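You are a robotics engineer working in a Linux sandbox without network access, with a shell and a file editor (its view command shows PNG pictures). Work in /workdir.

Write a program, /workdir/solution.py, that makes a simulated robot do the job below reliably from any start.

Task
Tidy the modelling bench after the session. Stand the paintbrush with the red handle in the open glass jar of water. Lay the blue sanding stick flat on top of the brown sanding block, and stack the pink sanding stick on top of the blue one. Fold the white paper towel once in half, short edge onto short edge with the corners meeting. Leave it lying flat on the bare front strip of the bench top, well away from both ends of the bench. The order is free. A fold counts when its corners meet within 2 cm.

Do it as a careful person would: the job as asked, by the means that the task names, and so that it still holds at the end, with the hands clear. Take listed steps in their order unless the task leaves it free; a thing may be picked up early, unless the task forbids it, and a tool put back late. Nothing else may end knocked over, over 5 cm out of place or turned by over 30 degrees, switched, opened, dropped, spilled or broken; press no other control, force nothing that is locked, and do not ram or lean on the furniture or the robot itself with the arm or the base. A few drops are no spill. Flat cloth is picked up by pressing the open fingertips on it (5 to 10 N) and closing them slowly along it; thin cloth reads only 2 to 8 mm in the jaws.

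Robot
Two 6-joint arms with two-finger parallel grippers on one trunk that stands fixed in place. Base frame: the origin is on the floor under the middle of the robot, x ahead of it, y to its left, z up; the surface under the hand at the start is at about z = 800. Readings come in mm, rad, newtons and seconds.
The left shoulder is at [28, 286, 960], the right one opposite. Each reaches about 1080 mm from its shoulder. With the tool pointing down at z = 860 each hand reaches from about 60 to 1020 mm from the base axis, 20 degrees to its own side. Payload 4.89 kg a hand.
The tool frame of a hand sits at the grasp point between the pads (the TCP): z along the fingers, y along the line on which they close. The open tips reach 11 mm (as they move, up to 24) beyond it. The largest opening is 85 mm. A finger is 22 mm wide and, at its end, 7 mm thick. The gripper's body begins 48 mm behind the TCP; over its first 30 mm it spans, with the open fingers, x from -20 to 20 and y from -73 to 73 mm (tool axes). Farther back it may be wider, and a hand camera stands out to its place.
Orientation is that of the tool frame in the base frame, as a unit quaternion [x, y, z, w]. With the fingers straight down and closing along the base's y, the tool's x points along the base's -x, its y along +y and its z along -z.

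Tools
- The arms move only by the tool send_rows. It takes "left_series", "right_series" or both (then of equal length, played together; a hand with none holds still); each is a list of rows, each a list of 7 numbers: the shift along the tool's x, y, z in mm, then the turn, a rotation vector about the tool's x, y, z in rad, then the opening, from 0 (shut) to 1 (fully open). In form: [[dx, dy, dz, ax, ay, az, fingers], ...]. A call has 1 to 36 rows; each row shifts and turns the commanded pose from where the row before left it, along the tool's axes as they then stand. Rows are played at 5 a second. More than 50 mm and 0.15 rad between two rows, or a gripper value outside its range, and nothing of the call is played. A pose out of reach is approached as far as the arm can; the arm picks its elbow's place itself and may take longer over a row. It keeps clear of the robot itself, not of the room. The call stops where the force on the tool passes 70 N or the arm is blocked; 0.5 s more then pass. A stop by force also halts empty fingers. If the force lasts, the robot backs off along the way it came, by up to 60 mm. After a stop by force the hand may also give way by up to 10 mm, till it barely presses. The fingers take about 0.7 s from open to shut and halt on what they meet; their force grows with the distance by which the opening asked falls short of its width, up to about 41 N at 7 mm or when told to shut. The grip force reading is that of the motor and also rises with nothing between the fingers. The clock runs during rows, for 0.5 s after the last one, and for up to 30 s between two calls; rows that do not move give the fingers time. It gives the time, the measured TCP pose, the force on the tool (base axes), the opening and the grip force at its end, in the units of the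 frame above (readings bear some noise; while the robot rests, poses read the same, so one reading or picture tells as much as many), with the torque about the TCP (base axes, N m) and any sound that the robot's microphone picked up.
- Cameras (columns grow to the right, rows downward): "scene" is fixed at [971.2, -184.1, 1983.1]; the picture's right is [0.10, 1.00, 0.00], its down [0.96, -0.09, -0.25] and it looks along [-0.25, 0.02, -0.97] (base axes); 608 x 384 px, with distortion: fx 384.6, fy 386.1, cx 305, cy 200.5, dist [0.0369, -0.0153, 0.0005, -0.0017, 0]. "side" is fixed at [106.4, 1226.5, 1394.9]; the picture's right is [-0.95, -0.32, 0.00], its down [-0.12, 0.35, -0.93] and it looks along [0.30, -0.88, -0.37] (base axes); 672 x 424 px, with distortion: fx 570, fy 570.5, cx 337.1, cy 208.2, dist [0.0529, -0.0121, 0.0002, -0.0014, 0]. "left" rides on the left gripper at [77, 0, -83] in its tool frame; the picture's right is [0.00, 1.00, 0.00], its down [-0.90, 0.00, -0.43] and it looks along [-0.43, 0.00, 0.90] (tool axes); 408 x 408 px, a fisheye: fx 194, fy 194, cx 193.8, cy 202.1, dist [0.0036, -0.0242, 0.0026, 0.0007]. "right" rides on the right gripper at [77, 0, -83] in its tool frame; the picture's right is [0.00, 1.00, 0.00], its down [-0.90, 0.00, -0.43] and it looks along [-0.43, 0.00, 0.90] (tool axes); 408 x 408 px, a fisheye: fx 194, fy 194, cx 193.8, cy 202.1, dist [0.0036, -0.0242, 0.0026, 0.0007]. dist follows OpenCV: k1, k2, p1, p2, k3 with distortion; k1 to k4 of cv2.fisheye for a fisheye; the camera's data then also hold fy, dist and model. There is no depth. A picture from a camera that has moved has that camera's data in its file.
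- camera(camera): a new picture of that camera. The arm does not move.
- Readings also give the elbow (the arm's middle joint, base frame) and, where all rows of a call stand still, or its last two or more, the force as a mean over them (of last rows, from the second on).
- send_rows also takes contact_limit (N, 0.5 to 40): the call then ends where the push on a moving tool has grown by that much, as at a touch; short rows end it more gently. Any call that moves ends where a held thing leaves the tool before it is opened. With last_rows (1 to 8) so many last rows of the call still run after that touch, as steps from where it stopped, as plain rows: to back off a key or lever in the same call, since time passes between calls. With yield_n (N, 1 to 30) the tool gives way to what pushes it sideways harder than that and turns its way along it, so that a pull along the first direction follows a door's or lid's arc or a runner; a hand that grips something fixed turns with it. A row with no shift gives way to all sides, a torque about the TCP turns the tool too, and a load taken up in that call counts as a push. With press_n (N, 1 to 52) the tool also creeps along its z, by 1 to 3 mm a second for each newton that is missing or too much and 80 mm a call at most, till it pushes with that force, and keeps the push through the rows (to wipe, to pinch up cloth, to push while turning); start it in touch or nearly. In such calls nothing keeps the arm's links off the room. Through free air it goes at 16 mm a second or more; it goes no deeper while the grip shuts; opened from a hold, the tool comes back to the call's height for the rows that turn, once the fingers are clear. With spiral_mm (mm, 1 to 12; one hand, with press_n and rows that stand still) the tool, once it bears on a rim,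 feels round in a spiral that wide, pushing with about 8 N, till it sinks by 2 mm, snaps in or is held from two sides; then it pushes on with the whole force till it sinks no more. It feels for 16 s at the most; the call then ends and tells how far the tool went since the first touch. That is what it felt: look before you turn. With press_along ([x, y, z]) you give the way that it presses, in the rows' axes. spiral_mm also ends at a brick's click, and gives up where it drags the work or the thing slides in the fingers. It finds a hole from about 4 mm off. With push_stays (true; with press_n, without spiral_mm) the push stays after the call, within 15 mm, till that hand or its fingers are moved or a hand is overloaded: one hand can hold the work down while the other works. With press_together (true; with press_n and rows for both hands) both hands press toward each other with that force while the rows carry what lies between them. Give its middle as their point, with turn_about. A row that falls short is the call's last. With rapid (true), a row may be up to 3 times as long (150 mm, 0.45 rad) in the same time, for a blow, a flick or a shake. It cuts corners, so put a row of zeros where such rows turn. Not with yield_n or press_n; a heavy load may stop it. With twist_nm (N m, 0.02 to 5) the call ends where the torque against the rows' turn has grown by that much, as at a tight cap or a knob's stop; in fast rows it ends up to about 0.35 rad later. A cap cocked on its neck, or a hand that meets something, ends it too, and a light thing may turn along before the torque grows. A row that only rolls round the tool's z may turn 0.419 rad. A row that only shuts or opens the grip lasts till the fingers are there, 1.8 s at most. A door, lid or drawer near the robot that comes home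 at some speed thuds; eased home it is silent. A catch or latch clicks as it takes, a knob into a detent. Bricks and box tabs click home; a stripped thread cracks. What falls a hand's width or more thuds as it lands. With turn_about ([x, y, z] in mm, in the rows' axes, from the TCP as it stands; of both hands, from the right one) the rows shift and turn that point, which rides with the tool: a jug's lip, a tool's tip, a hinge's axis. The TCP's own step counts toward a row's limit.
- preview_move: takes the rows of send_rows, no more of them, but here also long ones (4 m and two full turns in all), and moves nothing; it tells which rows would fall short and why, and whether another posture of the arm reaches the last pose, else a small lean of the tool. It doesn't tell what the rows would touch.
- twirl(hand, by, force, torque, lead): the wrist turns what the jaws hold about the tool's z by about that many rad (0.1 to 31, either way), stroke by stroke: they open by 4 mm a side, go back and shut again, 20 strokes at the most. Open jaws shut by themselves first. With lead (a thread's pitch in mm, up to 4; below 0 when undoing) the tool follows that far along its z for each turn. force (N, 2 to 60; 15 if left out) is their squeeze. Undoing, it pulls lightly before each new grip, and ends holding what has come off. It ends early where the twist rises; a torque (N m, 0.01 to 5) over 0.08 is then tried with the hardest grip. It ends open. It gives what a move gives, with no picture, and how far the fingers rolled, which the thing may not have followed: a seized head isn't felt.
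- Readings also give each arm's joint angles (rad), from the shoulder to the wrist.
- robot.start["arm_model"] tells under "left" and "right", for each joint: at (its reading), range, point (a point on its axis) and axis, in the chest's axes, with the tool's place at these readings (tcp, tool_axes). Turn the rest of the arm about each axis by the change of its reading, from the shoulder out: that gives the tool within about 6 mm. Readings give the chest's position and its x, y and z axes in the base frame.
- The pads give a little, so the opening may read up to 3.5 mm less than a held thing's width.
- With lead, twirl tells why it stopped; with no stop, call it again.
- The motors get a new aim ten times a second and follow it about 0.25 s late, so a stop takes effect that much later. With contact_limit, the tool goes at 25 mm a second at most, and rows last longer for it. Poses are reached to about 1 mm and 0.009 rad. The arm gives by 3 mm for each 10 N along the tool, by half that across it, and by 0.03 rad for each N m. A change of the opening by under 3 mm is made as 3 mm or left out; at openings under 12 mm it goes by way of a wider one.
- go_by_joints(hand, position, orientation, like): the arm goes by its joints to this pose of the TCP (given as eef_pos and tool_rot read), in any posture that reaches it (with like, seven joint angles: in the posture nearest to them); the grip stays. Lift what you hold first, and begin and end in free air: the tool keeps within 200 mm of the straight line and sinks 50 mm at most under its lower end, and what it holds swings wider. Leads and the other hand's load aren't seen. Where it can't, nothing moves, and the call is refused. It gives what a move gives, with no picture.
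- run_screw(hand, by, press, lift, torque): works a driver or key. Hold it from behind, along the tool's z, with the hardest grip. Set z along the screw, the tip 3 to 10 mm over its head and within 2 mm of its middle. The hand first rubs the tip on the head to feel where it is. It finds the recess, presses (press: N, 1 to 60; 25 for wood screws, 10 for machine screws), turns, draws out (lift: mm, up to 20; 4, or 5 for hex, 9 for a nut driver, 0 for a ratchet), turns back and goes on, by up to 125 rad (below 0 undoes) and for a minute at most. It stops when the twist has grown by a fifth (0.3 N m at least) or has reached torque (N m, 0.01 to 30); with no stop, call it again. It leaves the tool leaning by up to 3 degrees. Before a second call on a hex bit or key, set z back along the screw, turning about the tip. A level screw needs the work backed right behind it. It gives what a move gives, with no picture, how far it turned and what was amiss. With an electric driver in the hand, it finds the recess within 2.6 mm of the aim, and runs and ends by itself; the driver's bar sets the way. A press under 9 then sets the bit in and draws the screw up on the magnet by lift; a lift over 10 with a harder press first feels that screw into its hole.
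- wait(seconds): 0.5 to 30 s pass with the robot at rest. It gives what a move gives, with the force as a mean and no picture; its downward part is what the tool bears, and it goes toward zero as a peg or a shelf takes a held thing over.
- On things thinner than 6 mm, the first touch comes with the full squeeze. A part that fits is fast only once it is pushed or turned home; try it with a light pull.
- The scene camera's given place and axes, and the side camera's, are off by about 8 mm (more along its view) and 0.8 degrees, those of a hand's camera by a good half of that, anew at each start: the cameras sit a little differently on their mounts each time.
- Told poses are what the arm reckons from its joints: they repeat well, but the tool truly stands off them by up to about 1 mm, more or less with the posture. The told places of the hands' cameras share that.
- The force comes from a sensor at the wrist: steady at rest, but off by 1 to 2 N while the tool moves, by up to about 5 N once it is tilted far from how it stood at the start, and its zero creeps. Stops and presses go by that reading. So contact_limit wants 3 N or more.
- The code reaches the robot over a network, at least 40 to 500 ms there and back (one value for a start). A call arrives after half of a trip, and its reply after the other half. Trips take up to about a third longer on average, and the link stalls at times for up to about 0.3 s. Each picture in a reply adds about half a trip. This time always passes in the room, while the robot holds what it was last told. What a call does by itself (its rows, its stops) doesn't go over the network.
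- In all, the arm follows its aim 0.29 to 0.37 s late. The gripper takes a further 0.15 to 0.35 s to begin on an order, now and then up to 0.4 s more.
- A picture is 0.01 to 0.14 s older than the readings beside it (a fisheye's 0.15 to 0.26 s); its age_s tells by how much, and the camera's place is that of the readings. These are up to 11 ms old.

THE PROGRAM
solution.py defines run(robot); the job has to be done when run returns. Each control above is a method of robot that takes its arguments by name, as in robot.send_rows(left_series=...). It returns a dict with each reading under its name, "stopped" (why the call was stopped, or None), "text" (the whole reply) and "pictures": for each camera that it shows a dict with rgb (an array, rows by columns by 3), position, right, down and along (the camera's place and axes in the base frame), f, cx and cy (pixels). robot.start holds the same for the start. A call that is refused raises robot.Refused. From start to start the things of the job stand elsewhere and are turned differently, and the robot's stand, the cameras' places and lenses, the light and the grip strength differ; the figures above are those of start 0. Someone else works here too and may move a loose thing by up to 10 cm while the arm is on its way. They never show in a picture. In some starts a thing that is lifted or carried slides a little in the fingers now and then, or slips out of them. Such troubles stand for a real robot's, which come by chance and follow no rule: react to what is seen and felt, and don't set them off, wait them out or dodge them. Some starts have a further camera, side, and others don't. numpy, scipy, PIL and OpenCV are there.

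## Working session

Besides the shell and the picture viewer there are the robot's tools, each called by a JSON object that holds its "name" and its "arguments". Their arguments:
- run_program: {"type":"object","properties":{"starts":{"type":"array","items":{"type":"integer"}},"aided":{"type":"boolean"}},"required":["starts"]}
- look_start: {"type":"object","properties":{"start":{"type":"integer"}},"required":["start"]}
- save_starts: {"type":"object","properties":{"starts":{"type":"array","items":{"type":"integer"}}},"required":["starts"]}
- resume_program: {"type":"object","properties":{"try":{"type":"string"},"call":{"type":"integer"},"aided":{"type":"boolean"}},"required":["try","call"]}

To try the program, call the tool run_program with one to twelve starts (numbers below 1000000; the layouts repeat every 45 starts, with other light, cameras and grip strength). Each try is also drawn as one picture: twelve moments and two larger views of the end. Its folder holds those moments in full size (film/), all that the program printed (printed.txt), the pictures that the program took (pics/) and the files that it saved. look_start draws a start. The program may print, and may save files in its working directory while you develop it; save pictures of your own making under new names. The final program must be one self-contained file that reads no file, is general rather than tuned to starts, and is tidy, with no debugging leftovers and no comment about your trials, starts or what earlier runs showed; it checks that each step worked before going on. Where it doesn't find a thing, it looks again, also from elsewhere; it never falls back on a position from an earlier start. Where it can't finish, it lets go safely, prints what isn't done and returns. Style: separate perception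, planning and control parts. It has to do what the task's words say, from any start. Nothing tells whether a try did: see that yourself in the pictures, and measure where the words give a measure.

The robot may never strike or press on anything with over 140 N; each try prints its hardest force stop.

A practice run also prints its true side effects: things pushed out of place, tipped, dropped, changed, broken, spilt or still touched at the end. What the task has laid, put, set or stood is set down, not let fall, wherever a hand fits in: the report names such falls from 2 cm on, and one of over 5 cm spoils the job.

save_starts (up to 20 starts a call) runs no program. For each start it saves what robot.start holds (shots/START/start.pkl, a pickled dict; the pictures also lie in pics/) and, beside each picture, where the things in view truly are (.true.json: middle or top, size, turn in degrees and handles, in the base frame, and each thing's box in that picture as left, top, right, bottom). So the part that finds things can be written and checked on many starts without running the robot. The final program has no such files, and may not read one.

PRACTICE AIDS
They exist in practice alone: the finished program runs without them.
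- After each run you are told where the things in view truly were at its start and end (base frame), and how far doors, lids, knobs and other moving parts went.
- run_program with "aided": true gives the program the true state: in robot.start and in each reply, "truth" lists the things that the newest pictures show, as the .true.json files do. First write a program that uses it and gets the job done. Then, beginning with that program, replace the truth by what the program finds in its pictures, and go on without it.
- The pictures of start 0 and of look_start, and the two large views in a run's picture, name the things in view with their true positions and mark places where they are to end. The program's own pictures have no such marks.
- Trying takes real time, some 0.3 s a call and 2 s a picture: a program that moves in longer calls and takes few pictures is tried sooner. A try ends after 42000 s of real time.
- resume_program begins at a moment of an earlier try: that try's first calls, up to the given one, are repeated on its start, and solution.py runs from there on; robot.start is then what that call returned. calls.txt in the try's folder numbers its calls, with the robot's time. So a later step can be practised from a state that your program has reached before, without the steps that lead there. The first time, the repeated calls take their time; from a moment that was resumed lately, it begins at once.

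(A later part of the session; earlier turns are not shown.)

{"name": "run_program", "arguments": {"starts": [1,4,5,7,8,10,11,13,15,21,28,29], "aided": true}}

```text
start 1: the program ran to its end; ended at 198 s after 109 calls; force stops 0; side effects: none; picture: runs/009_start1/film.png
truly, at the start (base frame, mm): wide brush middle [714.0, -342.0, 804.0], turned 94.0 degrees; rinse jar middle [583.0, -463.0, 837.0], turned -12.0 degrees; medium sanding stick middle [500.0, 365.0, 804.0], turned -144.0 degrees; coarse sanding block middle [893.0, -247.0, 817.0], turned 168.0 degrees; fine sanding stick middle [665.0, 289.0, 804.0], turned -149.0 degrees; paper towel middle [620.0, -50.0, 801.0], its own corners [[486.0, -136.0, 803.0], [764.0, -119.0, 804.0], [755.0, 36.0, 800.0], [476.0, 19.0, 803.0]], 100% lying open; bench front top [595.0, -100.0, 800.0], turned -90.0 degrees; display base middle [830.0, -375.0, 810.0], turned -90.0 degrees
truly, at the end (base frame, mm): wide brush middle [608.0, -464.0, 883.0], turned 176.0 degrees; rinse jar middle [583.0, -463.0, 837.0], turned -12.0 degrees; medium sanding stick middle [894.0, -247.0, 836.0], turned 168.0 degrees; coarse sanding block middle [893.0, -247.0, 817.0], turned 168.0 degrees; fine sanding stick middle [894.0, -247.0, 844.0], turned 168.0 degrees; paper towel middle [592.0, -51.0, 802.0], its own corners [[536.0, -133.0, 804.0], [534.0, -134.0, 800.0], [518.0, 20.0, 800.0], [524.0, 21.0, 804.0]], 49% lying open; bench front top [595.0, -100.0, 800.0], turned -90.0 degrees; vice screw bar middle [445.0, -890.0, 846.0], turned to 0.0 degrees (shut 0.0, open 200.0)
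truly, parts that move: black clamp handle turns from 0 (shut) to 40 (open) degrees: -0 at the start, -0 to -0 on the way, -0 at the end; booth fan switch turns from -13 (shut) to 13 (open) degrees: -13 at the start, -13 to -13 on the way, -13 at the end; booth light switch turns from -13 (shut) to 13 (open) degrees: -13 at the start, -13 to -13 on the way, -13 at the end; shaker switch turns from -13 (shut) to 13 (open) degrees: -13 at the start, -13 to -13 on the way, -13 at the end; vice screw bar turns from 0 (shut) to 200 (open) degrees: 0 at the start, 0 to 0 on the way, 0 at the end; vice jaw slides from 0 (shut) to 80 (open) mm: 0 at the start, 0 to 0 on the way, 0 at the end
blue r direct 0.15 0
touch -1.1 width 15.9
set down True -0.2 [-1.  -0.2  0. ]
pink r direct -0.30 0
touch -1.0 width 15.9
set down True 0.2 [0. 0. 0.]
pinch 2.0 2.0
fold [-2. -1.] [-6. -1.] [-59. -33.   4.] 811.0 0.49
brush r direct 0.00 0.30 -117
touch 0.1 width 6.1
dip True -4.4
real 932 cpu 2

start 4: the program ran to its end; ended at 264 s after 131 calls; force stops 0; side effects: none; picture: runs/009_start4/film.png
truly, at the start (base frame, mm): wide brush middle [525.0, -290.0, 804.0], turned 38.0 degrees; rinse jar middle [677.0, -352.0, 837.0], turned -58.0 degrees; medium sanding stick middle [526.0, 261.0, 804.0], turned 16.0 degrees; coarse sanding block middle [830.0, -236.0, 817.0], turned 59.0 degrees; fine sanding stick middle [580.0, 403.0, 804.0], turned 19.0 degrees; paper towel middle [620.0, -50.0, 801.0], its own corners [[486.0, -136.0, 803.0], [764.0, -119.0, 804.0], [755.0, 36.0, 800.0], [476.0, 18.0, 803.0]], 100% lying open; bench front top [595.0, -100.0, 800.0], turned -90.0 degrees; unpainted model wing middle [800.0, 325.0, 802.0], turned -95.0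 degrees; stirring stick middle [765.0, 420.0, 801.0], turned -87.0 degrees; black clamp handle middle [875.0, 255.0, 807.0], turned to -0.0 degrees (shut 0.0, open 40.0); spring clamp middle [887.0, 267.0, 807.0], turned -52.0 degrees; twin booster model middle [853.0, -4.0, 818.0], turned -126.0 degrees; flat sandpaper middle [906.0, 251.0, 800.0], its own corners [[879.0, 266.0, 800.0], [901.0, 221.0, 800.0], [932.0, 236.0, 800.0], [910.0, 281.0, 800.0]], 100% lying open
truly, at the end (base frame, mm): wide brush middle [702.0, -351.0, 883.0], turned -175.0 degrees; rinse jar middle [677.0, -352.0, 837.0], turned -58.0 degrees; medium sanding stick middle [829.0, -236.0, 836.0], turned 59.0 degrees; coarse sanding block middle [830.0, -236.0, 817.0], turned 59.0 degrees; fine sanding stick middle [828.0, -236.0, 844.0], turned 59.0 degrees; paper towel middle [594.0, -51.0, 802.0], its own corners [[535.0, -132.0, 804.0], [537.0, -137.0, 800.0], [519.0, 17.0, 800.0], [524.0, 22.0, 804.0]], 50% lying open; bench front top [595.0, -100.0, 800.0], turned -90.0 degrees; paint shaker plug middle [600.0, 753.0, 880.0], turned 0.0 degrees; reflector lamp plug middle [715.0, 753.0, 880.0], turned 0.0 degrees; paint shaker cord middle [716.0, 654.0, 807.0]; vice screw bar middle [445.0, -890.0, 846.0], turned to 0.0 degrees (shut 0.0, open 200.0)
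truly, parts that move: black clamp handle turns from 0 (shut) to 40 (open) degrees: -0 at the start, -0 to -0 on the way, -0 at the end; booth fan switch turns from -13 (shut) to 13 (open) degrees: -13 at the start, -13 to -13 on the way, -13 at the end; booth light switch turns from -13 (shut) to 13 (open) degrees: -13 at the start, -13 to -13 on the way, -13 at the end; shaker switch turns from -13 (shut) to 13 (open) degrees: -13 at the start, -13 to -13 on the way, -13 at the end; vice screw bar turns from 0 (shut) to 200 (open) degrees: 0 at the start, 0 to 0 on the way, 0 at the end; vice jaw slides from 0 (shut) to 80 (open) mm: 0 at the start, 0 to 0 on the way, 0 at the end
blue r direct 0.00 0
touch -0.4 width 15.9
set down True 0.4 [-0.5  0.9  0. ]
pink l relay 0.00 0
touch 0.1 width 15.5
set down True 0.1 [1. 0. 0.]
pink r direct 0.00 0
touch -0.7 width 15.5
set down True 0.2 [-0.5  0.9  0. ]
pinch 1.5 1.5
fold [ 2. -5.] [-5. -5.] [-60. -32.   4.] 810.0 0.5
brush r direct 0.00 0.30 -117
touch 0.7 width 5.9
dip True -2.4
real 1207 cpu 2

start 5: the program ran to its end; ended at 186 s after 111 calls; force stops 0; side effects: none; picture: runs/009_start5/film.png
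truly, at the start (base frame, mm): wide brush middle [530.0, -399.0, 804.0], turned 87.0 degrees; rinse jar middle [672.0, -233.0, 837.0], turned 89.0 degrees; medium sanding stick middle [693.0, 284.0, 804.0], turned -95.0 degrees; coarse sanding block middle [885.0, -154.0, 817.0], turned -148.0 degrees; fine sanding stick middle [650.0, 179.0, 804.0], turned -7.0 degrees; paper towel middle [620.0, 0.0, 801.0], its own corners [[486.0, -86.0, 803.0], [764.0, -69.0, 804.0], [755.0, 86.0, 800.0], [476.0, 68.0, 803.0]], 100% lying open; bench front top [595.0, -50.0, 800.0], turned -90.0 degrees; display base middle [830.0, -325.0, 810.0], turned -90.0 degrees; round brush middle [851.0, -444.0, 804.0], turned 4.0 degrees; booth fan switch middle [854.0, -536.0, 831.0], turned to -13.0 degrees (shut -13.0, open 13.0); fine brush middle [860.0, -477.0, 804.0], turned 7.0 degrees; booth light switch middle [854.0, -564.0, 831.0], turned to -13.0 degrees (shut -13.0, open 13.0); unpainted model wing middle [800.0, 375.0, 802.0], turned -95.0 degrees; black clamp handle middle [875.0, 305.0, 807.0], turned to -0.0 degrees (shut 0.0, open 40.0); twin booster model middle [853.0, 46.0, 818.0], turned -126.0 degrees; spring clamp middle [887.0, 317.0, 807.0], turned -52.0 degrees
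truly, at the end (base frame, mm): wide brush middle [696.0, -227.0, 883.0], turned -165.0 degrees; rinse jar middle [672.0, -233.0, 837.0], turned 89.0 degrees; medium sanding stick middle [884.0, -154.0, 836.0], turned -148.0 degrees; coarse sanding block middle [885.0, -154.0, 817.0], turned -148.0 degrees; fine sanding stick middle [883.0, -154.0, 844.0], turned 32.0 degrees; paper towel middle [594.0, -1.0, 801.0], its own corners [[535.0, -82.0, 804.0], [531.0, -83.0, 800.0], [520.0, 71.0, 800.0], [527.0, 73.0, 804.0]], 51% lying open; bench front top [595.0, -50.0, 800.0], turned -90.0 degrees; vice screw bar middle [445.0, -840.0, 846.0], turned to 0.0 degrees (shut 0.0, open 200.0); vice jaw middle [532.0, -840.0, 850.0], slid to 0.0 (shut 0.0, open 80.0)
truly, parts that move: booth fan switch turns from -13 (shut) to 13 (open) degrees: -13 at the start, -13 to -13 on the way, -13 at the end; booth light switch turns from -13 (shut) to 13 (open) degrees: -13 at the start, -13 to -13 on the way, -13 at the end; black clamp handle turns from 0 (shut) to 40 (open) degrees: -0 at the start, -0 to -0 on the way, -0 at the end; vice screw bar turns from 0 (shut) to 200 (open) degrees: 0 at the start, 0 to 0 on the way, 0 at the end; vice jaw slides from 0 (shut) to 80 (open) mm: 0 at the start, 0 to 0 on the way, 0 at the end
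blue r direct 0.45 0
touch -1.1 width 16.6
set down True 0.6 [ 0.8 -0.5  0. ]
pink r direct 0.00 0
touch -1.2 width 16.6
set down True 0.2 [-0.8  0.5  0. ]
pinch 1.4 1.4
fold [-4. -1.] [-7. -2.] [-60. -32.   4.] 809.0 0.51
brush r direct 0.00 0.30 -117
touch 0.5 width 6.1
dip True -3.5
real 837 cpu 2

start 7: the program ran to its end; ended at 404 s after 214 calls; force stops 0; side effects: none; picture: runs/009_start7/film.png
truly, at the start (base frame, mm): wide brush middle [599.0, -481.0, 804.0], turned -82.0 degrees; rinse jar middle [483.0, -426.0, 837.0], turned -35.0 degrees; medium sanding stick middle [673.0, 298.0, 804.0], turned -79.0 degrees; coarse sanding block middle [856.0, -205.0, 817.0], turned 145.0 degrees; fine sanding stick middle [584.0, 454.0, 804.0], turned 171.0 degrees; paper towel middle [570.0, -50.0, 801.0], its own corners [[436.0, -136.0, 803.0], [714.0, -119.0, 804.0], [705.0, 36.0, 800.0], [426.0, 19.0, 803.0]], 100% lying open; bench front top [545.0, -100.0, 800.0], turned -90.0 degrees; twin booster model middle [803.0, -3.0, 818.0], turned -126.0 degrees; display base middle [780.0, -375.0, 810.0], turned -90.0 degrees; round brush middle [801.0, -494.0, 804.0], turned 4.0 degrees; unpainted model wing middle [750.0, 325.0, 802.0], turned -95.0 degrees; black clamp handle middle [825.0, 255.0, 807.0], turned to -0.0 degrees (shut 0.0, open 40.0)
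truly, at the end (base frame, mm): wide brush middle [575.0, -520.0, 804.0], turned -39.0 degrees; rinse jar middle [475.0, -417.0, 837.0], turned -36.0 degrees; medium sanding stick middle [857.0, -206.0, 836.0], turned 145.0 degrees; coarse sanding block middle [856.0, -205.0, 817.0], turned 145.0 degrees; fine sanding stick middle [857.0, -206.0, 844.0], turned 145.0 degrees; paper towel middle [544.0, -53.0, 802.0], its own corners [[490.0, -139.0, 804.0], [485.0, -134.0, 800.0], [473.0, 21.0, 800.0], [471.0, 15.0, 804.0]], 48% lying open; bench front top [545.0, -100.0, 800.0], turned -90.0 degrees; paint shaker plug middle [550.0, 753.0, 880.0], turned 0.0 degrees; reflector lamp plug middle [665.0, 753.0, 880.0], turned 0.0 degrees; paint shaker cord middle [666.0, 654.0, 807.0]; stirring stick middle [715.0, 420.0, 801.0], turned -87.0 degrees; vice screw bar middle [395.0, -890.0, 846.0], turned to 0.0 degrees (shut 0.0, open 200.0); vice jaw middle [482.0, -890.0, 850.0], slid to 0.0 (shut 0.0, open 80.0); reflector lamp cord middle [708.0, 710.0, 809.0]
truly, parts that move: black clamp handle turns from 0 (shut) to 40 (open) degrees: -0 at the start, -0 to -0 on the way, -0 at the end; booth fan switch turns from -13 (shut) to 13 (open) degrees: -13 at the start, -13 to -13 on the way, -13 at the end; booth light switch turns from -13 (shut) to 13 (open) degrees: -13 at the start, -13 to -13 on the way, -13 at the end; shaker switch turns from -13 (shut) to 13 (open) degrees: -13 at the start, -13 to -13 on the way, -13 at the end; vice screw bar turns from 0 (shut) to 200 (open) degrees: 0 at the start, 0 to 0 on the way, 0 at the end; vice jaw slides from 0 (shut) to 80 (open) mm: 0 at the start, 0 to 0 on the way, 0 at the end
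blue r direct 0.45 0
touch -0.5 width 16.5
set down True -0.9 [-1.4  0.2  0. ]
pink l relay 0.00 0
touch -0.4 width 16.5
set down True -0.3 [ 2. -1.  0.]
pink r direct 0.00 0
touch -0.1 width 16.5
set down True 0.3 [0. 0. 0.]
pinch 1.6 1.6
fold [-5.  5.] [2. 6.] [-55. -39.   4.] 809.0 0.48
brush r direct 0.00 0.15 -117
touch 0.2 width 0.0
TROUBLE stopped in row 4 (right hand): the held thing left the tool; the commanded 
brush r direct 0.00 0.15 -117
TROUBLE stopped in row 8 (right hand): the held thing left the tool; the commanded 
brush r direct 0.00 0.15 -117
touch 0.9 width 0.0
TROUBLE stopped in row 4 (right hand): the held thing left the tool; the commanded 
brush r direct 0.00 0.15 -117
touch 0.5 width 6.5
TROUBLE stopped in row 4 (right hand): the held thing left the tool; the commanded 
brush r direct 0.00 0.30 -117
touch 12.1 width 5.1
dip False -8.4
real 1481 cpu 3

start 8: the program ran to its end; ended at 209 s after 109 calls; force stops 0; side effects: none; picture: runs/009_start8/film.png
truly, at the start (base frame, mm): wide brush middle [293.0, -295.0, 804.0], turned -49.0 degrees; rinse jar middle [367.0, -475.0, 837.0], turned 106.0 degrees; medium sanding stick middle [284.0, 264.0, 804.0], turned -11.0 degrees; coarse sanding block middle [727.0, -245.0, 817.0], turned 166.0 degrees; fine sanding stick middle [426.0, 373.0, 804.0], turned 19.0 degrees; paper towel middle [370.0, -50.0, 801.0], its own corners [[236.0, -136.0, 803.0], [514.0, -119.0, 804.0], [505.0, 36.0, 800.0], [226.0, 19.0, 803.0]], 100% lying open; bench front top [345.0, -100.0, 800.0], turned -90.0 degrees; booth fan switch middle [603.0, -586.0, 831.0], turned to -13.0 degrees (shut -13.0, open 13.0); round brush middle [601.0, -494.0, 804.0], turned 4.0 degrees;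 fine brush middle [610.0, -527.0, 804.0], turned 7.0 degrees; booth light switch middle [603.0, -614.0, 831.0], turned to -13.0 degrees (shut -13.0, open 13.0); display base middle [580.0, -375.0, 810.0], turned -90.0 degrees; thinner cap middle [885.0, -455.0, 918.0], turned -80.0 degrees; twin booster model middle [603.0, -4.0, 818.0], turned -126.0 degrees; thinner bottle middle [885.0, -455.0, 861.0], turned -80.0 degrees; cement brush cap middle [875.0, -375.0, 831.0], turned -98.0 degrees
truly, at the end (base frame, mm): wide brush middle [380.0, -453.0, 883.0], turned -118.0 degrees; rinse jar middle [367.0, -475.0, 837.0], turned 106.0 degrees; medium sanding stick middle [728.0, -246.0, 836.0], turned 166.0 degrees; coarse sanding block middle [728.0, -245.0, 817.0], turned 166.0 degrees; fine sanding stick middle [727.0, -246.0, 844.0], turned -14.0 degrees; paper towel middle [341.0, -52.0, 801.0], its own corners [[285.0, -136.0, 804.0], [281.0, -133.0, 800.0], [270.0, 22.0, 800.0], [269.0, 17.0, 804.0]], 48% lying open; bench front top [345.0, -100.0, 800.0], turned -90.0 degrees; paint shaker plug middle [350.0, 753.0, 880.0], turned 0.0 degrees; paint shaker cord middle [466.0, 654.0, 807.0]; stirring stick middle [515.0, 420.0, 801.0], turned -87.0 degrees; shaker switch middle [598.0, 516.0, 832.0], turned to -13.0 degrees (shut -13.0, open 13.0); booth fan switch middle [603.0, -586.0, 831.0], turned to -13.0 degrees (shut -13.0, open 13.0); coarse sanding stick middle [575.0, 470.0, 804.0], turned -93.0 degrees; booth light switch middle [603.0, -614.0, 831.0], turned to -13.0 degrees (shut -13.0, open 13.0); shaker jar holder middle [665.0, 550.0, 872.0], turned to 0.0 degrees (shut -50.0, open 50.0); round brush middle [601.0, -494.0, 804.0], turned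 4.0 degrees
truly, parts that move: booth fan switch turns from -13 (shut) to 13 (open) degrees: -13 at the start, -13 to -13 on the way, -13 at the end; booth light switch turns from -13 (shut) to 13 (open) degrees: -13 at the start, -13 to -13 on the way, -13 at the end; black clamp handle turns from 0 (shut) to 40 (open) degrees: -0 at the start, -0 to -0 on the way, -0 at the end; shaker switch turns from -13 (shut) to 13 (open) degrees: -13 at the start, -13 to -13 on the way, -13 at the end; shaker jar holder turns from -50 (shut) to 50 (open) degrees: 0 at the start, 0 to 0 on the way, 0 at the end; daylight lamp switch turns from -13 (shut) to 13 (open) degrees: 13 at the start, 13 to 13 on the way, 13 at the end
blue r direct 0.00 15
touch -0.2 width 16.0
set down True 0.1 [-1.  -0.2  0. ]
pink r direct 0.30 0
touch -0.2 width 16.0
set down True 0.0 [-0.7 -1.2  0. ]
pinch 1.5 1.5
fold [-4.  3.] [1. 5.] [-60. -36.   4.] 809.0 0.48
brush r direct 0.00 0.30 -117
touch 0.6 width 6.1
dip True -2.5
real 920 cpu 2

start 10: the program ran to its end; ended at 173 s after 109 calls; force stops 0; side effects: none; picture: runs/009_start10/film.png
truly, at the start (base frame, mm): wide brush middle [314.0, -467.0, 804.0], turned 69.0 degrees; rinse jar middle [500.0, -469.0, 837.0], turned 67.0 degrees; medium sanding stick middle [368.0, 419.0, 804.0], turned -178.0 degrees; coarse sanding block middle [634.0, -185.0, 817.0], turned 90.0 degrees; fine sanding stick middle [376.0, 326.0, 804.0], turned 38.0 degrees; paper towel middle [420.0, 0.0, 801.0], its own corners [[286.0, -86.0, 803.0], [564.0, -69.0, 804.0], [555.0, 86.0, 800.0], [276.0, 69.0, 803.0]], 100% lying open; bench front top [395.0, -50.0, 800.0], turned -90.0 degrees; twin booster model middle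 [653.0, 46.0, 818.0], turned -126.0 degrees; curled sandpaper middle [710.0, 23.0, 804.0], its own corners [[710.0, 52.0, 802.0], [684.0, 12.0, 802.0], [711.0, -6.0, 802.0], [737.0, 35.0, 802.0]], 100% lying open; display base middle [630.0, -325.0, 810.0], turned -90.0 degrees; cutting mat middle [722.0, 1.0, 801.0], turned -90.0 degrees; round brush middle [651.0, -444.0, 804.0], turned 4.0 degrees; black clamp handle middle [675.0, 305.0, 807.0], turned to -0.0 degrees (shut 0.0, open 40.0)
truly, at the end (base frame, mm): wide brush middle [522.0, -482.0, 883.0], turned 152.0 degrees; rinse jar middle [500.0, -469.0, 837.0], turned 67.0 degrees; medium sanding stick middle [634.0, -186.0, 836.0], turned 90.0 degrees; coarse sanding block middle [634.0, -185.0, 817.0], turned 90.0 degrees; fine sanding stick middle [634.0, -187.0, 844.0], turned 90.0 degrees; paper towel middle [392.0, -2.0, 801.0], its own corners [[337.0, -87.0, 804.0], [329.0, -80.0, 800.0], [323.0, 75.0, 800.0], [320.0, 67.0, 804.0]], 49% lying open; bench front top [395.0, -50.0, 800.0], turned -90.0 degrees; stirring stick middle [565.0, 470.0, 801.0], turned -87.0 degrees; paint shaker cord middle [516.0, 704.0, 807.0]; shaker switch middle [648.0, 566.0, 832.0], turned to -13.0 degrees (shut -13.0, open 13.0); coarse sanding stick middle [625.0, 520.0, 804.0], turned -93.0 degrees; booth light switch middle [654.0, -564.0, 831.0], turned to -13.0 degrees (shut -13.0, open 13.0); unpainted model wing middle [600.0, 375.0, 802.0], turned -95.0 degrees; fine brush middle [660.0, -477.0, 804.0], turned 7.0 degrees; round brush middle [651.0, -444.0, 804.0], turned 4.0 degrees; shaker jar holder middle [715.0, 600.0, 872.0], turned to 0.0 degrees (shut -50.0, open 50.0)
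truly, parts that move: black clamp handle turns from 0 (shut) to 40 (open) degrees: -0 at the start, -0 to -0 on the way, -0 at the end; booth fan switch turns from -13 (shut) to 13 (open) degrees: -13 at the start, -13 to -13 on the way, -13 at the end; booth light switch turns from -13 (shut) to 13 (open) degrees: -13 at the start, -13 to -13 on the way, -13 at the end; shaker switch turns from -13 (shut) to 13 (open) degrees: -13 at the start, -13 to -13 on the way, -13 at the end; shaker jar holder turns from -50 (shut) to 50 (open) degrees: 0 at the start, 0 to 0 on the way, 0 at the end; vice jaw slides from 0 (shut) to 80 (open) mm: 0 at the start, 0 to 0 on the way, 0 at the end; vice screw bar turns from 0 (shut) to 200 (open) degrees: 0 at the start, 0 to 0 on the way, 0 at the end
blue l direct 0.00 0
touch -0.9 width 16.9
set down True -0.4 [-1.  0.  0.]
pink l direct 0.00 0
touch -1.0 width 16.9
set down True -1.0 [-1.  0.  0.]
pinch 2.2 2.2
fold [-8.  7.] [3. 8.] [-58. -37.   4.] 808.0 0.49
brush r direct 0.00 0.30 -117
touch 0.2 width 6.1
dip True -4.1
real 832 cpu 2

start 11: the program ran to its end; ended at 212 s after 130 calls; force stops 0; side effects: none; picture: runs/009_start11/film.png
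truly, at the start (base frame, mm): wide brush middle [542.0, -292.0, 804.0], turned -82.0 degrees; rinse jar middle [558.0, -535.0, 837.0], turned -148.0 degrees; medium sanding stick middle [677.0, 229.0, 804.0], turned 86.0 degrees; coarse sanding block middle [1039.0, -203.0, 817.0], turned 127.0 degrees; fine sanding stick middle [502.0, 463.0, 804.0], turned 62.0 degrees; paper towel middle [620.0, -50.0, 801.0], its own corners [[486.0, -136.0, 803.0], [764.0, -119.0, 804.0], [755.0, 36.0, 800.0], [476.0, 19.0, 803.0]], 100% lying open; bench front top [595.0, -100.0, 800.0], turned -90.0 degrees; display base middle [830.0, -375.0, 810.0], turned -90.0 degrees; round brush middle [851.0, -494.0, 804.0], turned 4.0 degrees; fine brush middle [860.0, -527.0, 804.0], turned 7.0 degrees
truly, at the end (base frame, mm): wide brush middle [583.0, -540.0, 883.0], turned 167.0 degrees; rinse jar middle [558.0, -535.0, 837.0], turned -148.0 degrees; medium sanding stick middle [1040.0, -204.0, 836.0], turned 22.0 degrees; coarse sanding block middle [1042.0, -204.0, 817.0], turned 127.0 degrees; fine sanding stick middle [1039.0, -207.0, 844.0], turned 22.0 degrees; paper towel middle [593.0, -51.0, 802.0], its own corners [[534.0, -131.0, 804.0], [528.0, -132.0, 800.0], [519.0, 23.0, 800.0], [527.0, 23.0, 804.0]], 52% lying open; bench front top [595.0, -100.0, 800.0], turned -90.0 degrees; paint shaker plug middle [600.0, 753.0, 880.0], turned 0.0 degrees; reflector lamp plug middle [715.0, 753.0, 880.0], turned 0.0 degrees; paint shaker cord middle [716.0, 654.0, 807.0]; vice screw bar middle [445.0, -890.0, 846.0], turned to 0.0 degrees (shut 0.0, open 200.0)
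truly, parts that move: black clamp handle turns from 0 (shut) to 40 (open) degrees: -0 at the start, -0 to -0 on the way, -0 at the end; booth fan switch turns from -13 (shut) to 13 (open) degrees: -13 at the start, -13 to -13 on the way, -13 at the end; booth light switch turns from -13 (shut) to 13 (open) degrees: -13 at the start, -13 to -13 on the way, -13 at the end; daylight lamp switch turns from -13 (shut) to 13 (open) degrees: 13 at the start, 13 to 13 on the way, 13 at the end; vice screw bar turns from 0 (shut) to 200 (open) degrees: 0 at the start, 0 to 0 on the way, 0 at the end; vice jaw slides from 0 (shut) to 80 (open) mm: 0 at the start, 0 to 0 on the way, 0 at the end; shaker switch turns from -13 (shut) to 13 (open) degrees: -13 at the start, -13 to -13 on the way, -13 at the end
blue r direct 0.45 -14
touch -0.4 width 15.9
set down False -4.4 [-0.7 -1.9  0. ]
pink l relay 0.00 0
touch -0.5 width 15.9
set down True 0.1 [ 0. -1.  0.]
pink r direct 0.45 -14
touch -0.6 width 15.9
set down True -2.3 [-0.7 -1.9  0. ]
pinch 1.6 2.0
fold [-6. -1.] [-8.  0.] [-61. -31.   4.] 810.0 0.52
brush r direct 0.00 0.30 -117
touch 0.5 width 6.0
dip True -1.2
real 892 cpu 2

start 13: the program ran to its end; ended at 238 s after 129 calls; force stops 0; side effects: none; picture: runs/009_start13/film.png
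truly, at the start (base frame, mm): wide brush middle [443.0, -489.0, 804.0], turned 78.0 degrees; rinse jar middle [520.0, -420.0, 837.0], turned -177.0 degrees; medium sanding stick middle [538.0, 506.0, 804.0], turned 82.0 degrees; coarse sanding block middle [873.0, -152.0, 817.0], turned 46.0 degrees; fine sanding stick middle [454.0, 288.0, 804.0], turned 99.0 degrees; paper towel middle [570.0, 0.0, 801.0], its own corners [[436.0, -86.0, 803.0], [714.0, -69.0, 804.0], [705.0, 86.0, 800.0], [426.0, 69.0, 803.0]], 100% lying open; bench front top [545.0, -50.0, 800.0], turned -90.0 degrees; display base middle [780.0, -325.0, 810.0], turned -90.0 degrees; round brush middle [801.0, -444.0, 804.0], turned 4.0 degrees; fine brush middle [810.0, -477.0, 804.0], turned 7.0 degrees; booth fan switch middle [804.0, -536.0, 831.0], turned to -13.0 degrees (shut -13.0, open 13.0); booth light switch middle [804.0, -564.0, 831.0], turned to -13.0 degrees (shut -13.0, open 13.0); twin booster model middle [803.0, 46.0, 818.0], turned -126.0 degrees; unpainted model wing middle [750.0, 375.0, 802.0], turned -95.0 degrees
truly, at the end (base frame, mm): wide brush middle [544.0, -429.0, 883.0], turned 161.0 degrees; rinse jar middle [520.0, -420.0, 837.0], turned -177.0 degrees; medium sanding stick middle [874.0, -153.0, 836.0], turned 46.0 degrees; coarse sanding block middle [873.0, -152.0, 817.0], turned 46.0 degrees; fine sanding stick middle [874.0, -152.0, 844.0], turned 46.0 degrees; paper towel middle [545.0, -2.0, 802.0], its own corners [[486.0, -86.0, 804.0], [488.0, -83.0, 800.0], [478.0, 72.0, 800.0], [472.0, 68.0, 804.0]], 47% lying open; bench front top [545.0, -50.0, 800.0], turned -90.0 degrees; paint shaker plug middle [550.0, 803.0, 880.0], turned 0.0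 degrees; vice screw bar middle [395.0, -840.0, 846.0], turned to 0.0 degrees (shut 0.0, open 200.0); vice jaw middle [482.0, -840.0, 850.0], slid to 0.0 (shut 0.0, open 80.0); paint shaker cord middle [666.0, 704.0, 807.0]; stirring stick middle [715.0, 470.0, 801.0], turned -87.0 degrees; reflector lamp plug middle [665.0, 803.0, 880.0], turned 0.0 degrees
truly, parts that move: booth fan switch turns from -13 (shut) to 13 (open) degrees: -13 at the start, -13 to -13 on the way, -13 at the end; booth light switch turns from -13 (shut) to 13 (open) degrees: -13 at the start, -13 to -13 on the way, -13 at the end; black clamp handle turns from 0 (shut) to 40 (open) degrees: -0 at the start, -0 to -0 on the way, -0 at the end; vice screw bar turns from 0 (shut) to 200 (open) degrees: 0 at the start, 0 to 0 on the way, 0 at the end; vice jaw slides from 0 (shut) to 80 (open) mm: 0 at the start, 0 to 0 on the way, 0 at the end; shaker switch turns from -13 (shut) to 13 (open) degrees: -13 at the start, -13 to -13 on the way, -13 at the end
blue l relay 0.00 0
touch -0.9 width 16.1
TROUBLE stopped in row 13 (left hand): the held thing left the tool; the commanded 
blue r direct 0.00 0
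touch -0.3 width 16.1
set down True 0.0 [-0.  -1.4  0. ]
pink r direct 0.00 0
touch -0.2 width 16.1
set down True -0.2 [0.7 0.7 0. ]
pinch 1.8 1.8
fold [2. 3.] [6. 4.] [-59. -36.   4.] 814.0 0.47
brush r direct 0.00 0.30 -117
touch 0.5 width 5.9
dip True -2.2
real 1070 cpu 2

start 15: the program ran to its end; ended at 215 s after 131 calls; force stops 0; side effects: none; picture: runs/009_start15/film.png
truly, at the start (base frame, mm): wide brush middle [560.0, -278.0, 804.0], turned 76.0 degrees; rinse jar middle [683.0, -198.0, 837.0], turned -32.0 degrees; medium sanding stick middle [566.0, 364.0, 804.0], turned 131.0 degrees; coarse sanding block middle [1022.0, -150.0, 817.0], turned -147.0 degrees; fine sanding stick middle [660.0, 174.0, 804.0], turned -6.0 degrees; paper towel middle [620.0, 0.0, 801.0], its own corners [[486.0, -86.0, 803.0], [764.0, -69.0, 804.0], [755.0, 86.0, 800.0], [476.0, 68.0, 803.0]], 100% lying open; bench front top [595.0, -50.0, 800.0], turned -90.0 degrees; display base middle [830.0, -325.0, 810.0], turned -90.0 degrees; round brush middle [851.0, -444.0, 804.0], turned 4.0 degrees; fine brush middle [860.0, -477.0, 804.0], turned 7.0 degrees; booth fan switch middle [854.0, -536.0, 831.0], turned to -13.0 degrees (shut -13.0, open 13.0); booth light switch middle [854.0, -564.0, 831.0], turned to -13.0 degrees (shut -13.0, open 13.0)
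truly, at the end (base frame, mm): wide brush middle [707.0, -190.0, 883.0], turned -163.0 degrees; rinse jar middle [683.0, -198.0, 837.0], turned -32.0 degrees; medium sanding stick middle [1022.0, -150.0, 836.0], turned -147.0 degrees; coarse sanding block middle [1022.0, -150.0, 817.0], turned -147.0 degrees; fine sanding stick middle [1021.0, -149.0, 844.0], turned 33.0 degrees; paper towel middle [592.0, -1.0, 802.0], its own corners [[535.0, -86.0, 804.0], [532.0, -81.0, 800.0], [522.0, 73.0, 800.0], [520.0, 68.0, 804.0]], 48% lying open; bench front top [595.0, -50.0, 800.0], turned -90.0 degrees; vice screw bar middle [445.0, -840.0, 846.0], turned to 0.0 degrees (shut 0.0, open 200.0); vice jaw middle [532.0, -840.0, 850.0], slid to 0.0 (shut 0.0, open 80.0)
truly, parts that move: booth fan switch turns from -13 (shut) to 13 (open) degrees: -13 at the start, -13 to -13 on the way, -13 at the end; booth light switch turns from -13 (shut) to 13 (open) degrees: -13 at the start, -13 to -13 on the way, -13 at the end; black clamp handle turns from 0 (shut) to 40 (open) degrees: -0 at the start, -0 to -0 on the way, -0 at the end; vice screw bar turns from 0 (shut) to 200 (open) degrees: 0 at the start, 0 to 0 on the way, 0 at the end; shaker switch turns from -13 (shut) to 13 (open) degrees: -13 at the start, -13 to -13 on the way, -13 at the end; vice jaw slides from 0 (shut) to 80 (open) mm: 0 at the start, 0 to 0 on the way, 0 at the end; daylight lamp switch turns from -13 (shut) to 13 (open) degrees: 13 at the start, 13 to 13 on the way, 13 at the end
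blue l relay 0.00 0
touch -0.1 width 16.5
set down True -0.3 [-1.  0.  0.]
blue r direct 0.45 14
touch -0.1 width 16.5
set down True -0.3 [0. 0. 0.]
pink r direct 0.45 -14
touch 0.6 width 16.5
set down True -0.1 [-0.3  1.4  0. ]
pinch 1.7 1.7
fold [-3.  5.] [2. 5.] [-60. -36.   4.] 814.0 0.48
brush r direct 0.00 0.30 -117
touch 0.7 width 6.1
dip True -2.4
real 918 cpu 2

start 21: the program ran to its end; ended at 181 s after 110 calls; force stops 0; side effects: none; picture: runs/009_start21/film.png
truly, at the start (base frame, mm): wide brush middle [503.0, -181.0, 804.0], turned -100.0 degrees; rinse jar middle [672.0, -348.0, 837.0], turned -93.0 degrees; medium sanding stick middle [709.0, 290.0, 804.0], turned -116.0 degrees; coarse sanding block middle [843.0, -145.0, 817.0], turned 135.0 degrees; fine sanding stick middle [578.0, 475.0, 804.0], turned 26.0 degrees; paper towel middle [620.0, 0.0, 801.0], its own corners [[486.0, -86.0, 803.0], [764.0, -69.0, 804.0], [755.0, 86.0, 800.0], [476.0, 68.0, 803.0]], 100% lying open; bench front top [595.0, -50.0, 800.0], turned -90.0 degrees; display base middle [830.0, -325.0, 810.0], turned -90.0 degrees
truly, at the end (base frame, mm): wide brush middle [697.0, -344.0, 883.0], turned -173.0 degrees; rinse jar middle [672.0, -348.0, 837.0], turned -93.0 degrees; medium sanding stick middle [844.0, -146.0, 836.0], turned 135.0 degrees; coarse sanding block middle [844.0, -146.0, 817.0], turned 135.0 degrees; fine sanding stick middle [846.0, -146.0, 844.0], turned 135.0 degrees; paper towel middle [591.0, -2.0, 801.0], its own corners [[534.0, -85.0, 804.0], [530.0, -84.0, 800.0], [519.0, 71.0, 800.0], [522.0, 69.0, 804.0]], 48% lying open; bench front top [595.0, -50.0, 800.0], turned -90.0 degrees; vice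 screw bar middle [445.0, -840.0, 846.0], turned to 0.0 degrees (shut 0.0, open 200.0); vice jaw middle [532.0, -840.0, 850.0], slid to 0.0 (shut 0.0, open 80.0)
truly, parts that move: black clamp handle turns from 0 (shut) to 40 (open) degrees: -0 at the start, -0 to -0 on the way, -0 at the end; booth fan switch turns from -13 (shut) to 13 (open) degrees: -13 at the start, -13 to -13 on the way, -13 at the end; booth light switch turns from -13 (shut) to 13 (open) degrees: -13 at the start, -13 to -13 on the way, -13 at the end; vice screw bar turns from 0 (shut) to 200 (open) degrees: 0 at the start, 0 to 0 on the way, 0 at the end; shaker switch turns from -13 (shut) to 13 (open) degrees: -13 at the start, -13 to -13 on the way, -13 at the end; vice jaw slides from 0 (shut) to 80 (open) mm: 0 at the start, 0 to 0 on the way, 0 at the end; shaker jar holder turns from -50 (shut) to 50 (open) degrees: 0 at the start, 0 to 0 on the way, 0 at the end
blue l direct 0.45 0
touch -0.5 width 16.3
set down True -1.5 [-1.4  0.   0. ]
pink l direct 0.45 0
touch -0.6 width 16.3
set down True -0.9 [-1.4 -1.4  0. ]
pinch 1.9 1.9
fold [-4.  1.] [-3.  2.] [-61. -35.   4.] 807.0 0.48
brush r direct 0.00 0.30 -117
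touch 0.7 width 6.1
dip True -1.1
real 848 cpu 2

start 28: the program ran to its end; ended at 125 s after 154 calls; force stops 0; side effects: sanding stick is still touched; picture: runs/009_start28/film.png
truly, at the start (base frame, mm): wide brush middle [288.0, -199.0, 804.0], turned 89.0 degrees; rinse jar middle [278.0, -433.0, 837.0], turned 100.0 degrees; medium sanding stick middle [388.0, 454.0, 804.0], turned -79.0 degrees; coarse sanding block middle [764.0, -163.0, 817.0], turned -115.0 degrees; fine sanding stick middle [339.0, 223.0, 804.0], turned -156.0 degrees; paper towel middle [420.0, 0.0, 801.0], its own corners [[286.0, -86.0, 803.0], [564.0, -69.0, 804.0], [555.0, 86.0, 800.0], [276.0, 69.0, 803.0]], 100% lying open; bench front top [395.0, -50.0, 800.0], turned -90.0 degrees; twin booster model middle [653.0, 47.0, 818.0], turned -126.0 degrees; display base middle [630.0, -325.0, 810.0], turned -90.0 degrees; round brush middle [651.0, -444.0, 804.0], turned 4.0 degrees; booth fan switch middle [654.0, -536.0, 831.0], turned to -13.0 degrees (shut -13.0, open 13.0); fine brush middle [660.0, -477.0, 804.0], turned 7.0 degrees; curled sandpaper middle [710.0, 23.0, 804.0], its own corners [[710.0, 52.0, 802.0], [684.0, 12.0, 802.0], [711.0, -5.0, 802.0], [737.0, 35.0, 802.0]], 100% lying open; black clamp handle middle [675.0, 305.0, 807.0], turned to -0.0 degrees (shut 0.0, open 40.0); booth light switch middle [654.0, -564.0, 831.0], turned to -13.0 degrees (shut -13.0, open 13.0); spring clamp middle [687.0, 317.0, 807.0], turned -52.0 degrees
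truly, at the end (base frame, mm): wide brush middle [288.0, -199.0, 804.0], turned 89.0 degrees; rinse jar middle [278.0, -433.0, 837.0], turned 100.0 degrees; medium sanding stick middle [764.0, -163.0, 836.0], turned -115.0 degrees; coarse sanding block middle [764.0, -163.0, 817.0], turned -115.0 degrees; fine sanding stick middle [757.0, -147.0, 899.0], turned 6.0 degrees; paper towel middle [420.0, 0.0, 801.0], its own corners [[286.0, -86.0, 803.0], [564.0, -69.0, 804.0], [555.0, 86.0, 800.0], [276.0, 69.0, 803.0]], 100% lying open; bench front top [395.0, -50.0, 800.0], turned -90.0 degrees; water cup middle [817.0, -10.0, 821.0], turned -90.0 degrees; cutting mat middle [722.0, 1.0, 801.0], turned -90.0 degrees; curled sandpaper middle [710.0, 23.0, 804.0], its own corners [[710.0, 52.0, 802.0], [684.0, 12.0, 802.0], [711.0, -5.0, 802.0], [737.0, 35.0, 802.0]], 100% lying open; mixing cup middle [940.0, -215.0, 819.0], turned -90.0 degrees; twin booster model middle [653.0, 47.0, 818.0], turned -126.0 degrees; display base middle [630.0, -325.0, 810.0], turned -90.0 degrees; cement brush cap middle [925.0, -325.0, 831.0], turned -98.0 degrees; cement pot middle [925.0, -325.0, 823.0], turned -98.0 degrees; mixing cup middle [975.0, -265.0, 819.0], turned -90.0 degrees
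truly, parts that move: booth fan switch turns from -13 (shut) to 13 (open) degrees: -13 at the start, -13 to -13 on the way, -13 at the end; black clamp handle turns from 0 (shut) to 40 (open) degrees: -0 at the start, -0 to -0 on the way, -0 at the end; booth light switch turns from -13 (shut) to 13 (open) degrees: -13 at the start, -13 to -13 on the way, -13 at the end; shaker switch turns from -13 (shut) to 13 (open) degrees: -13 at the start, -13 to -13 on the way, -13 at the end
blue r direct 0.45 0
touch -1.4 width 16.4
set down True -0.1 [0. 0. 0.]
pink r direct 0.00 0
touch -1.1 width 16.4
TROUBLE the right hand fell short
pink r direct 0.00 -15
TROUBLE there is no free way for the right hand
pink r direct 0.00 -15
TROUBLE there is no free way for the right hand
pink r direct 0.00 -15
TROUBLE there is no free way for the right hand
pink r direct 0.00 -15
TROUBLE there is no free way for the right hand
TROUBLE no free way for the right hand
TROUBLE no free way for the right hand
TROUBLE no free way for the right hand
TROUBLE no free way for the right hand
TROUBLE no free way for the right hand
TROUBLE there is no free way for the right hand
TROUBLE there is no free way for the right hand
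TROUBLE there is no free way for the right hand
TROUBLE there is no free way for the right hand
TROUBLE there is no free way for the right hand
real 495 cpu 4

start 29: the program ran to its end; ended at 237 s after 128 calls; force stops 0; side effects: none; picture: runs/009_start29/film.png
truly, at the start (base frame, mm): wide brush middle [473.0, -443.0, 804.0], turned 87.0 degrees; rinse jar middle [548.0, -448.0, 837.0], turned -17.0 degrees; medium sanding stick middle [701.0, 395.0, 804.0], turned 67.0 degrees; coarse sanding block middle [860.0, -170.0, 817.0], turned 139.0 degrees; fine sanding stick middle [490.0, 209.0, 804.0], turned -87.0 degrees; paper towel middle [620.0, 0.0, 801.0], its own corners [[486.0, -86.0, 803.0], [764.0, -69.0, 804.0], [755.0, 86.0, 800.0], [476.0, 69.0, 803.0]], 100% lying open; bench front top [595.0, -50.0, 800.0], turned -90.0 degrees
truly, at the end (base frame, mm): wide brush middle [573.0, -449.0, 884.0], turned 177.0 degrees; rinse jar middle [548.0, -448.0, 837.0], turned -17.0 degrees; medium sanding stick middle [861.0, -170.0, 836.0], turned 139.0 degrees; coarse sanding block middle [860.0, -170.0, 817.0], turned 139.0 degrees; fine sanding stick middle [861.0, -170.0, 844.0], turned 139.0 degrees; paper towel middle [591.0, -2.0, 801.0], its own corners [[534.0, -86.0, 804.0], [530.0, -83.0, 800.0], [519.0, 72.0, 800.0], [519.0, 68.0, 804.0]], 48% lying open; bench front top [595.0, -50.0, 800.0], turned -90.0 degrees; paint shaker plug middle [600.0, 803.0, 880.0], turned 0.0 degrees; vice screw bar middle [445.0, -840.0, 846.0], turned to 0.0 degrees (shut 0.0, open 200.0); vice jaw middle [532.0, -840.0, 850.0], slid to 0.0 (shut 0.0, open 80.0); paint shaker cord middle [716.0, 704.0, 807.0]
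truly, parts that move: black clamp handle turns from 0 (shut) to 40 (open) degrees: -0 at the start, -0 to -0 on the way, -0 at the end; booth fan switch turns from -13 (shut) to 13 (open) degrees: -13 at the start, -13 to -13 on the way, -13 at the end; booth light switch turns from -13 (shut) to 13 (open) degrees: -13 at the start, -13 to -13 on the way, -13 at the end; vice screw bar turns from 0 (shut) to 200 (open) degrees: 0 at the start, 0 to 0 on the way, 0 at the end; shaker switch turns from -13 (shut) to 13 (open) degrees: -13 at the start, -13 to -13 on the way, -13 at the end; vice jaw slides from 0 (shut) to 80 (open) mm: 0 at the start, 0 to 0 on the way, 0 at the end
blue l relay 0.00 0
touch -0.4 width 15.9
set down True -0.6 [0.7 0.7 0. ]
blue r direct 0.00 0
touch 0.6 width 15.9
set down True 0.2 [-0.8 -0.7  0. ]
pink r direct 0.00 0
touch 0.6 width 15.9
set down True -0.0 [0. 0. 0.]
pinch 2.0 2.0
fold [-4.  3.] [0. 4.] [-61. -36.   4.] 807.0 0.48
brush r direct 0.00 0.50 -117
touch 1.1 width 6.4
dip True -2.1
real 1057 cpu 2
```

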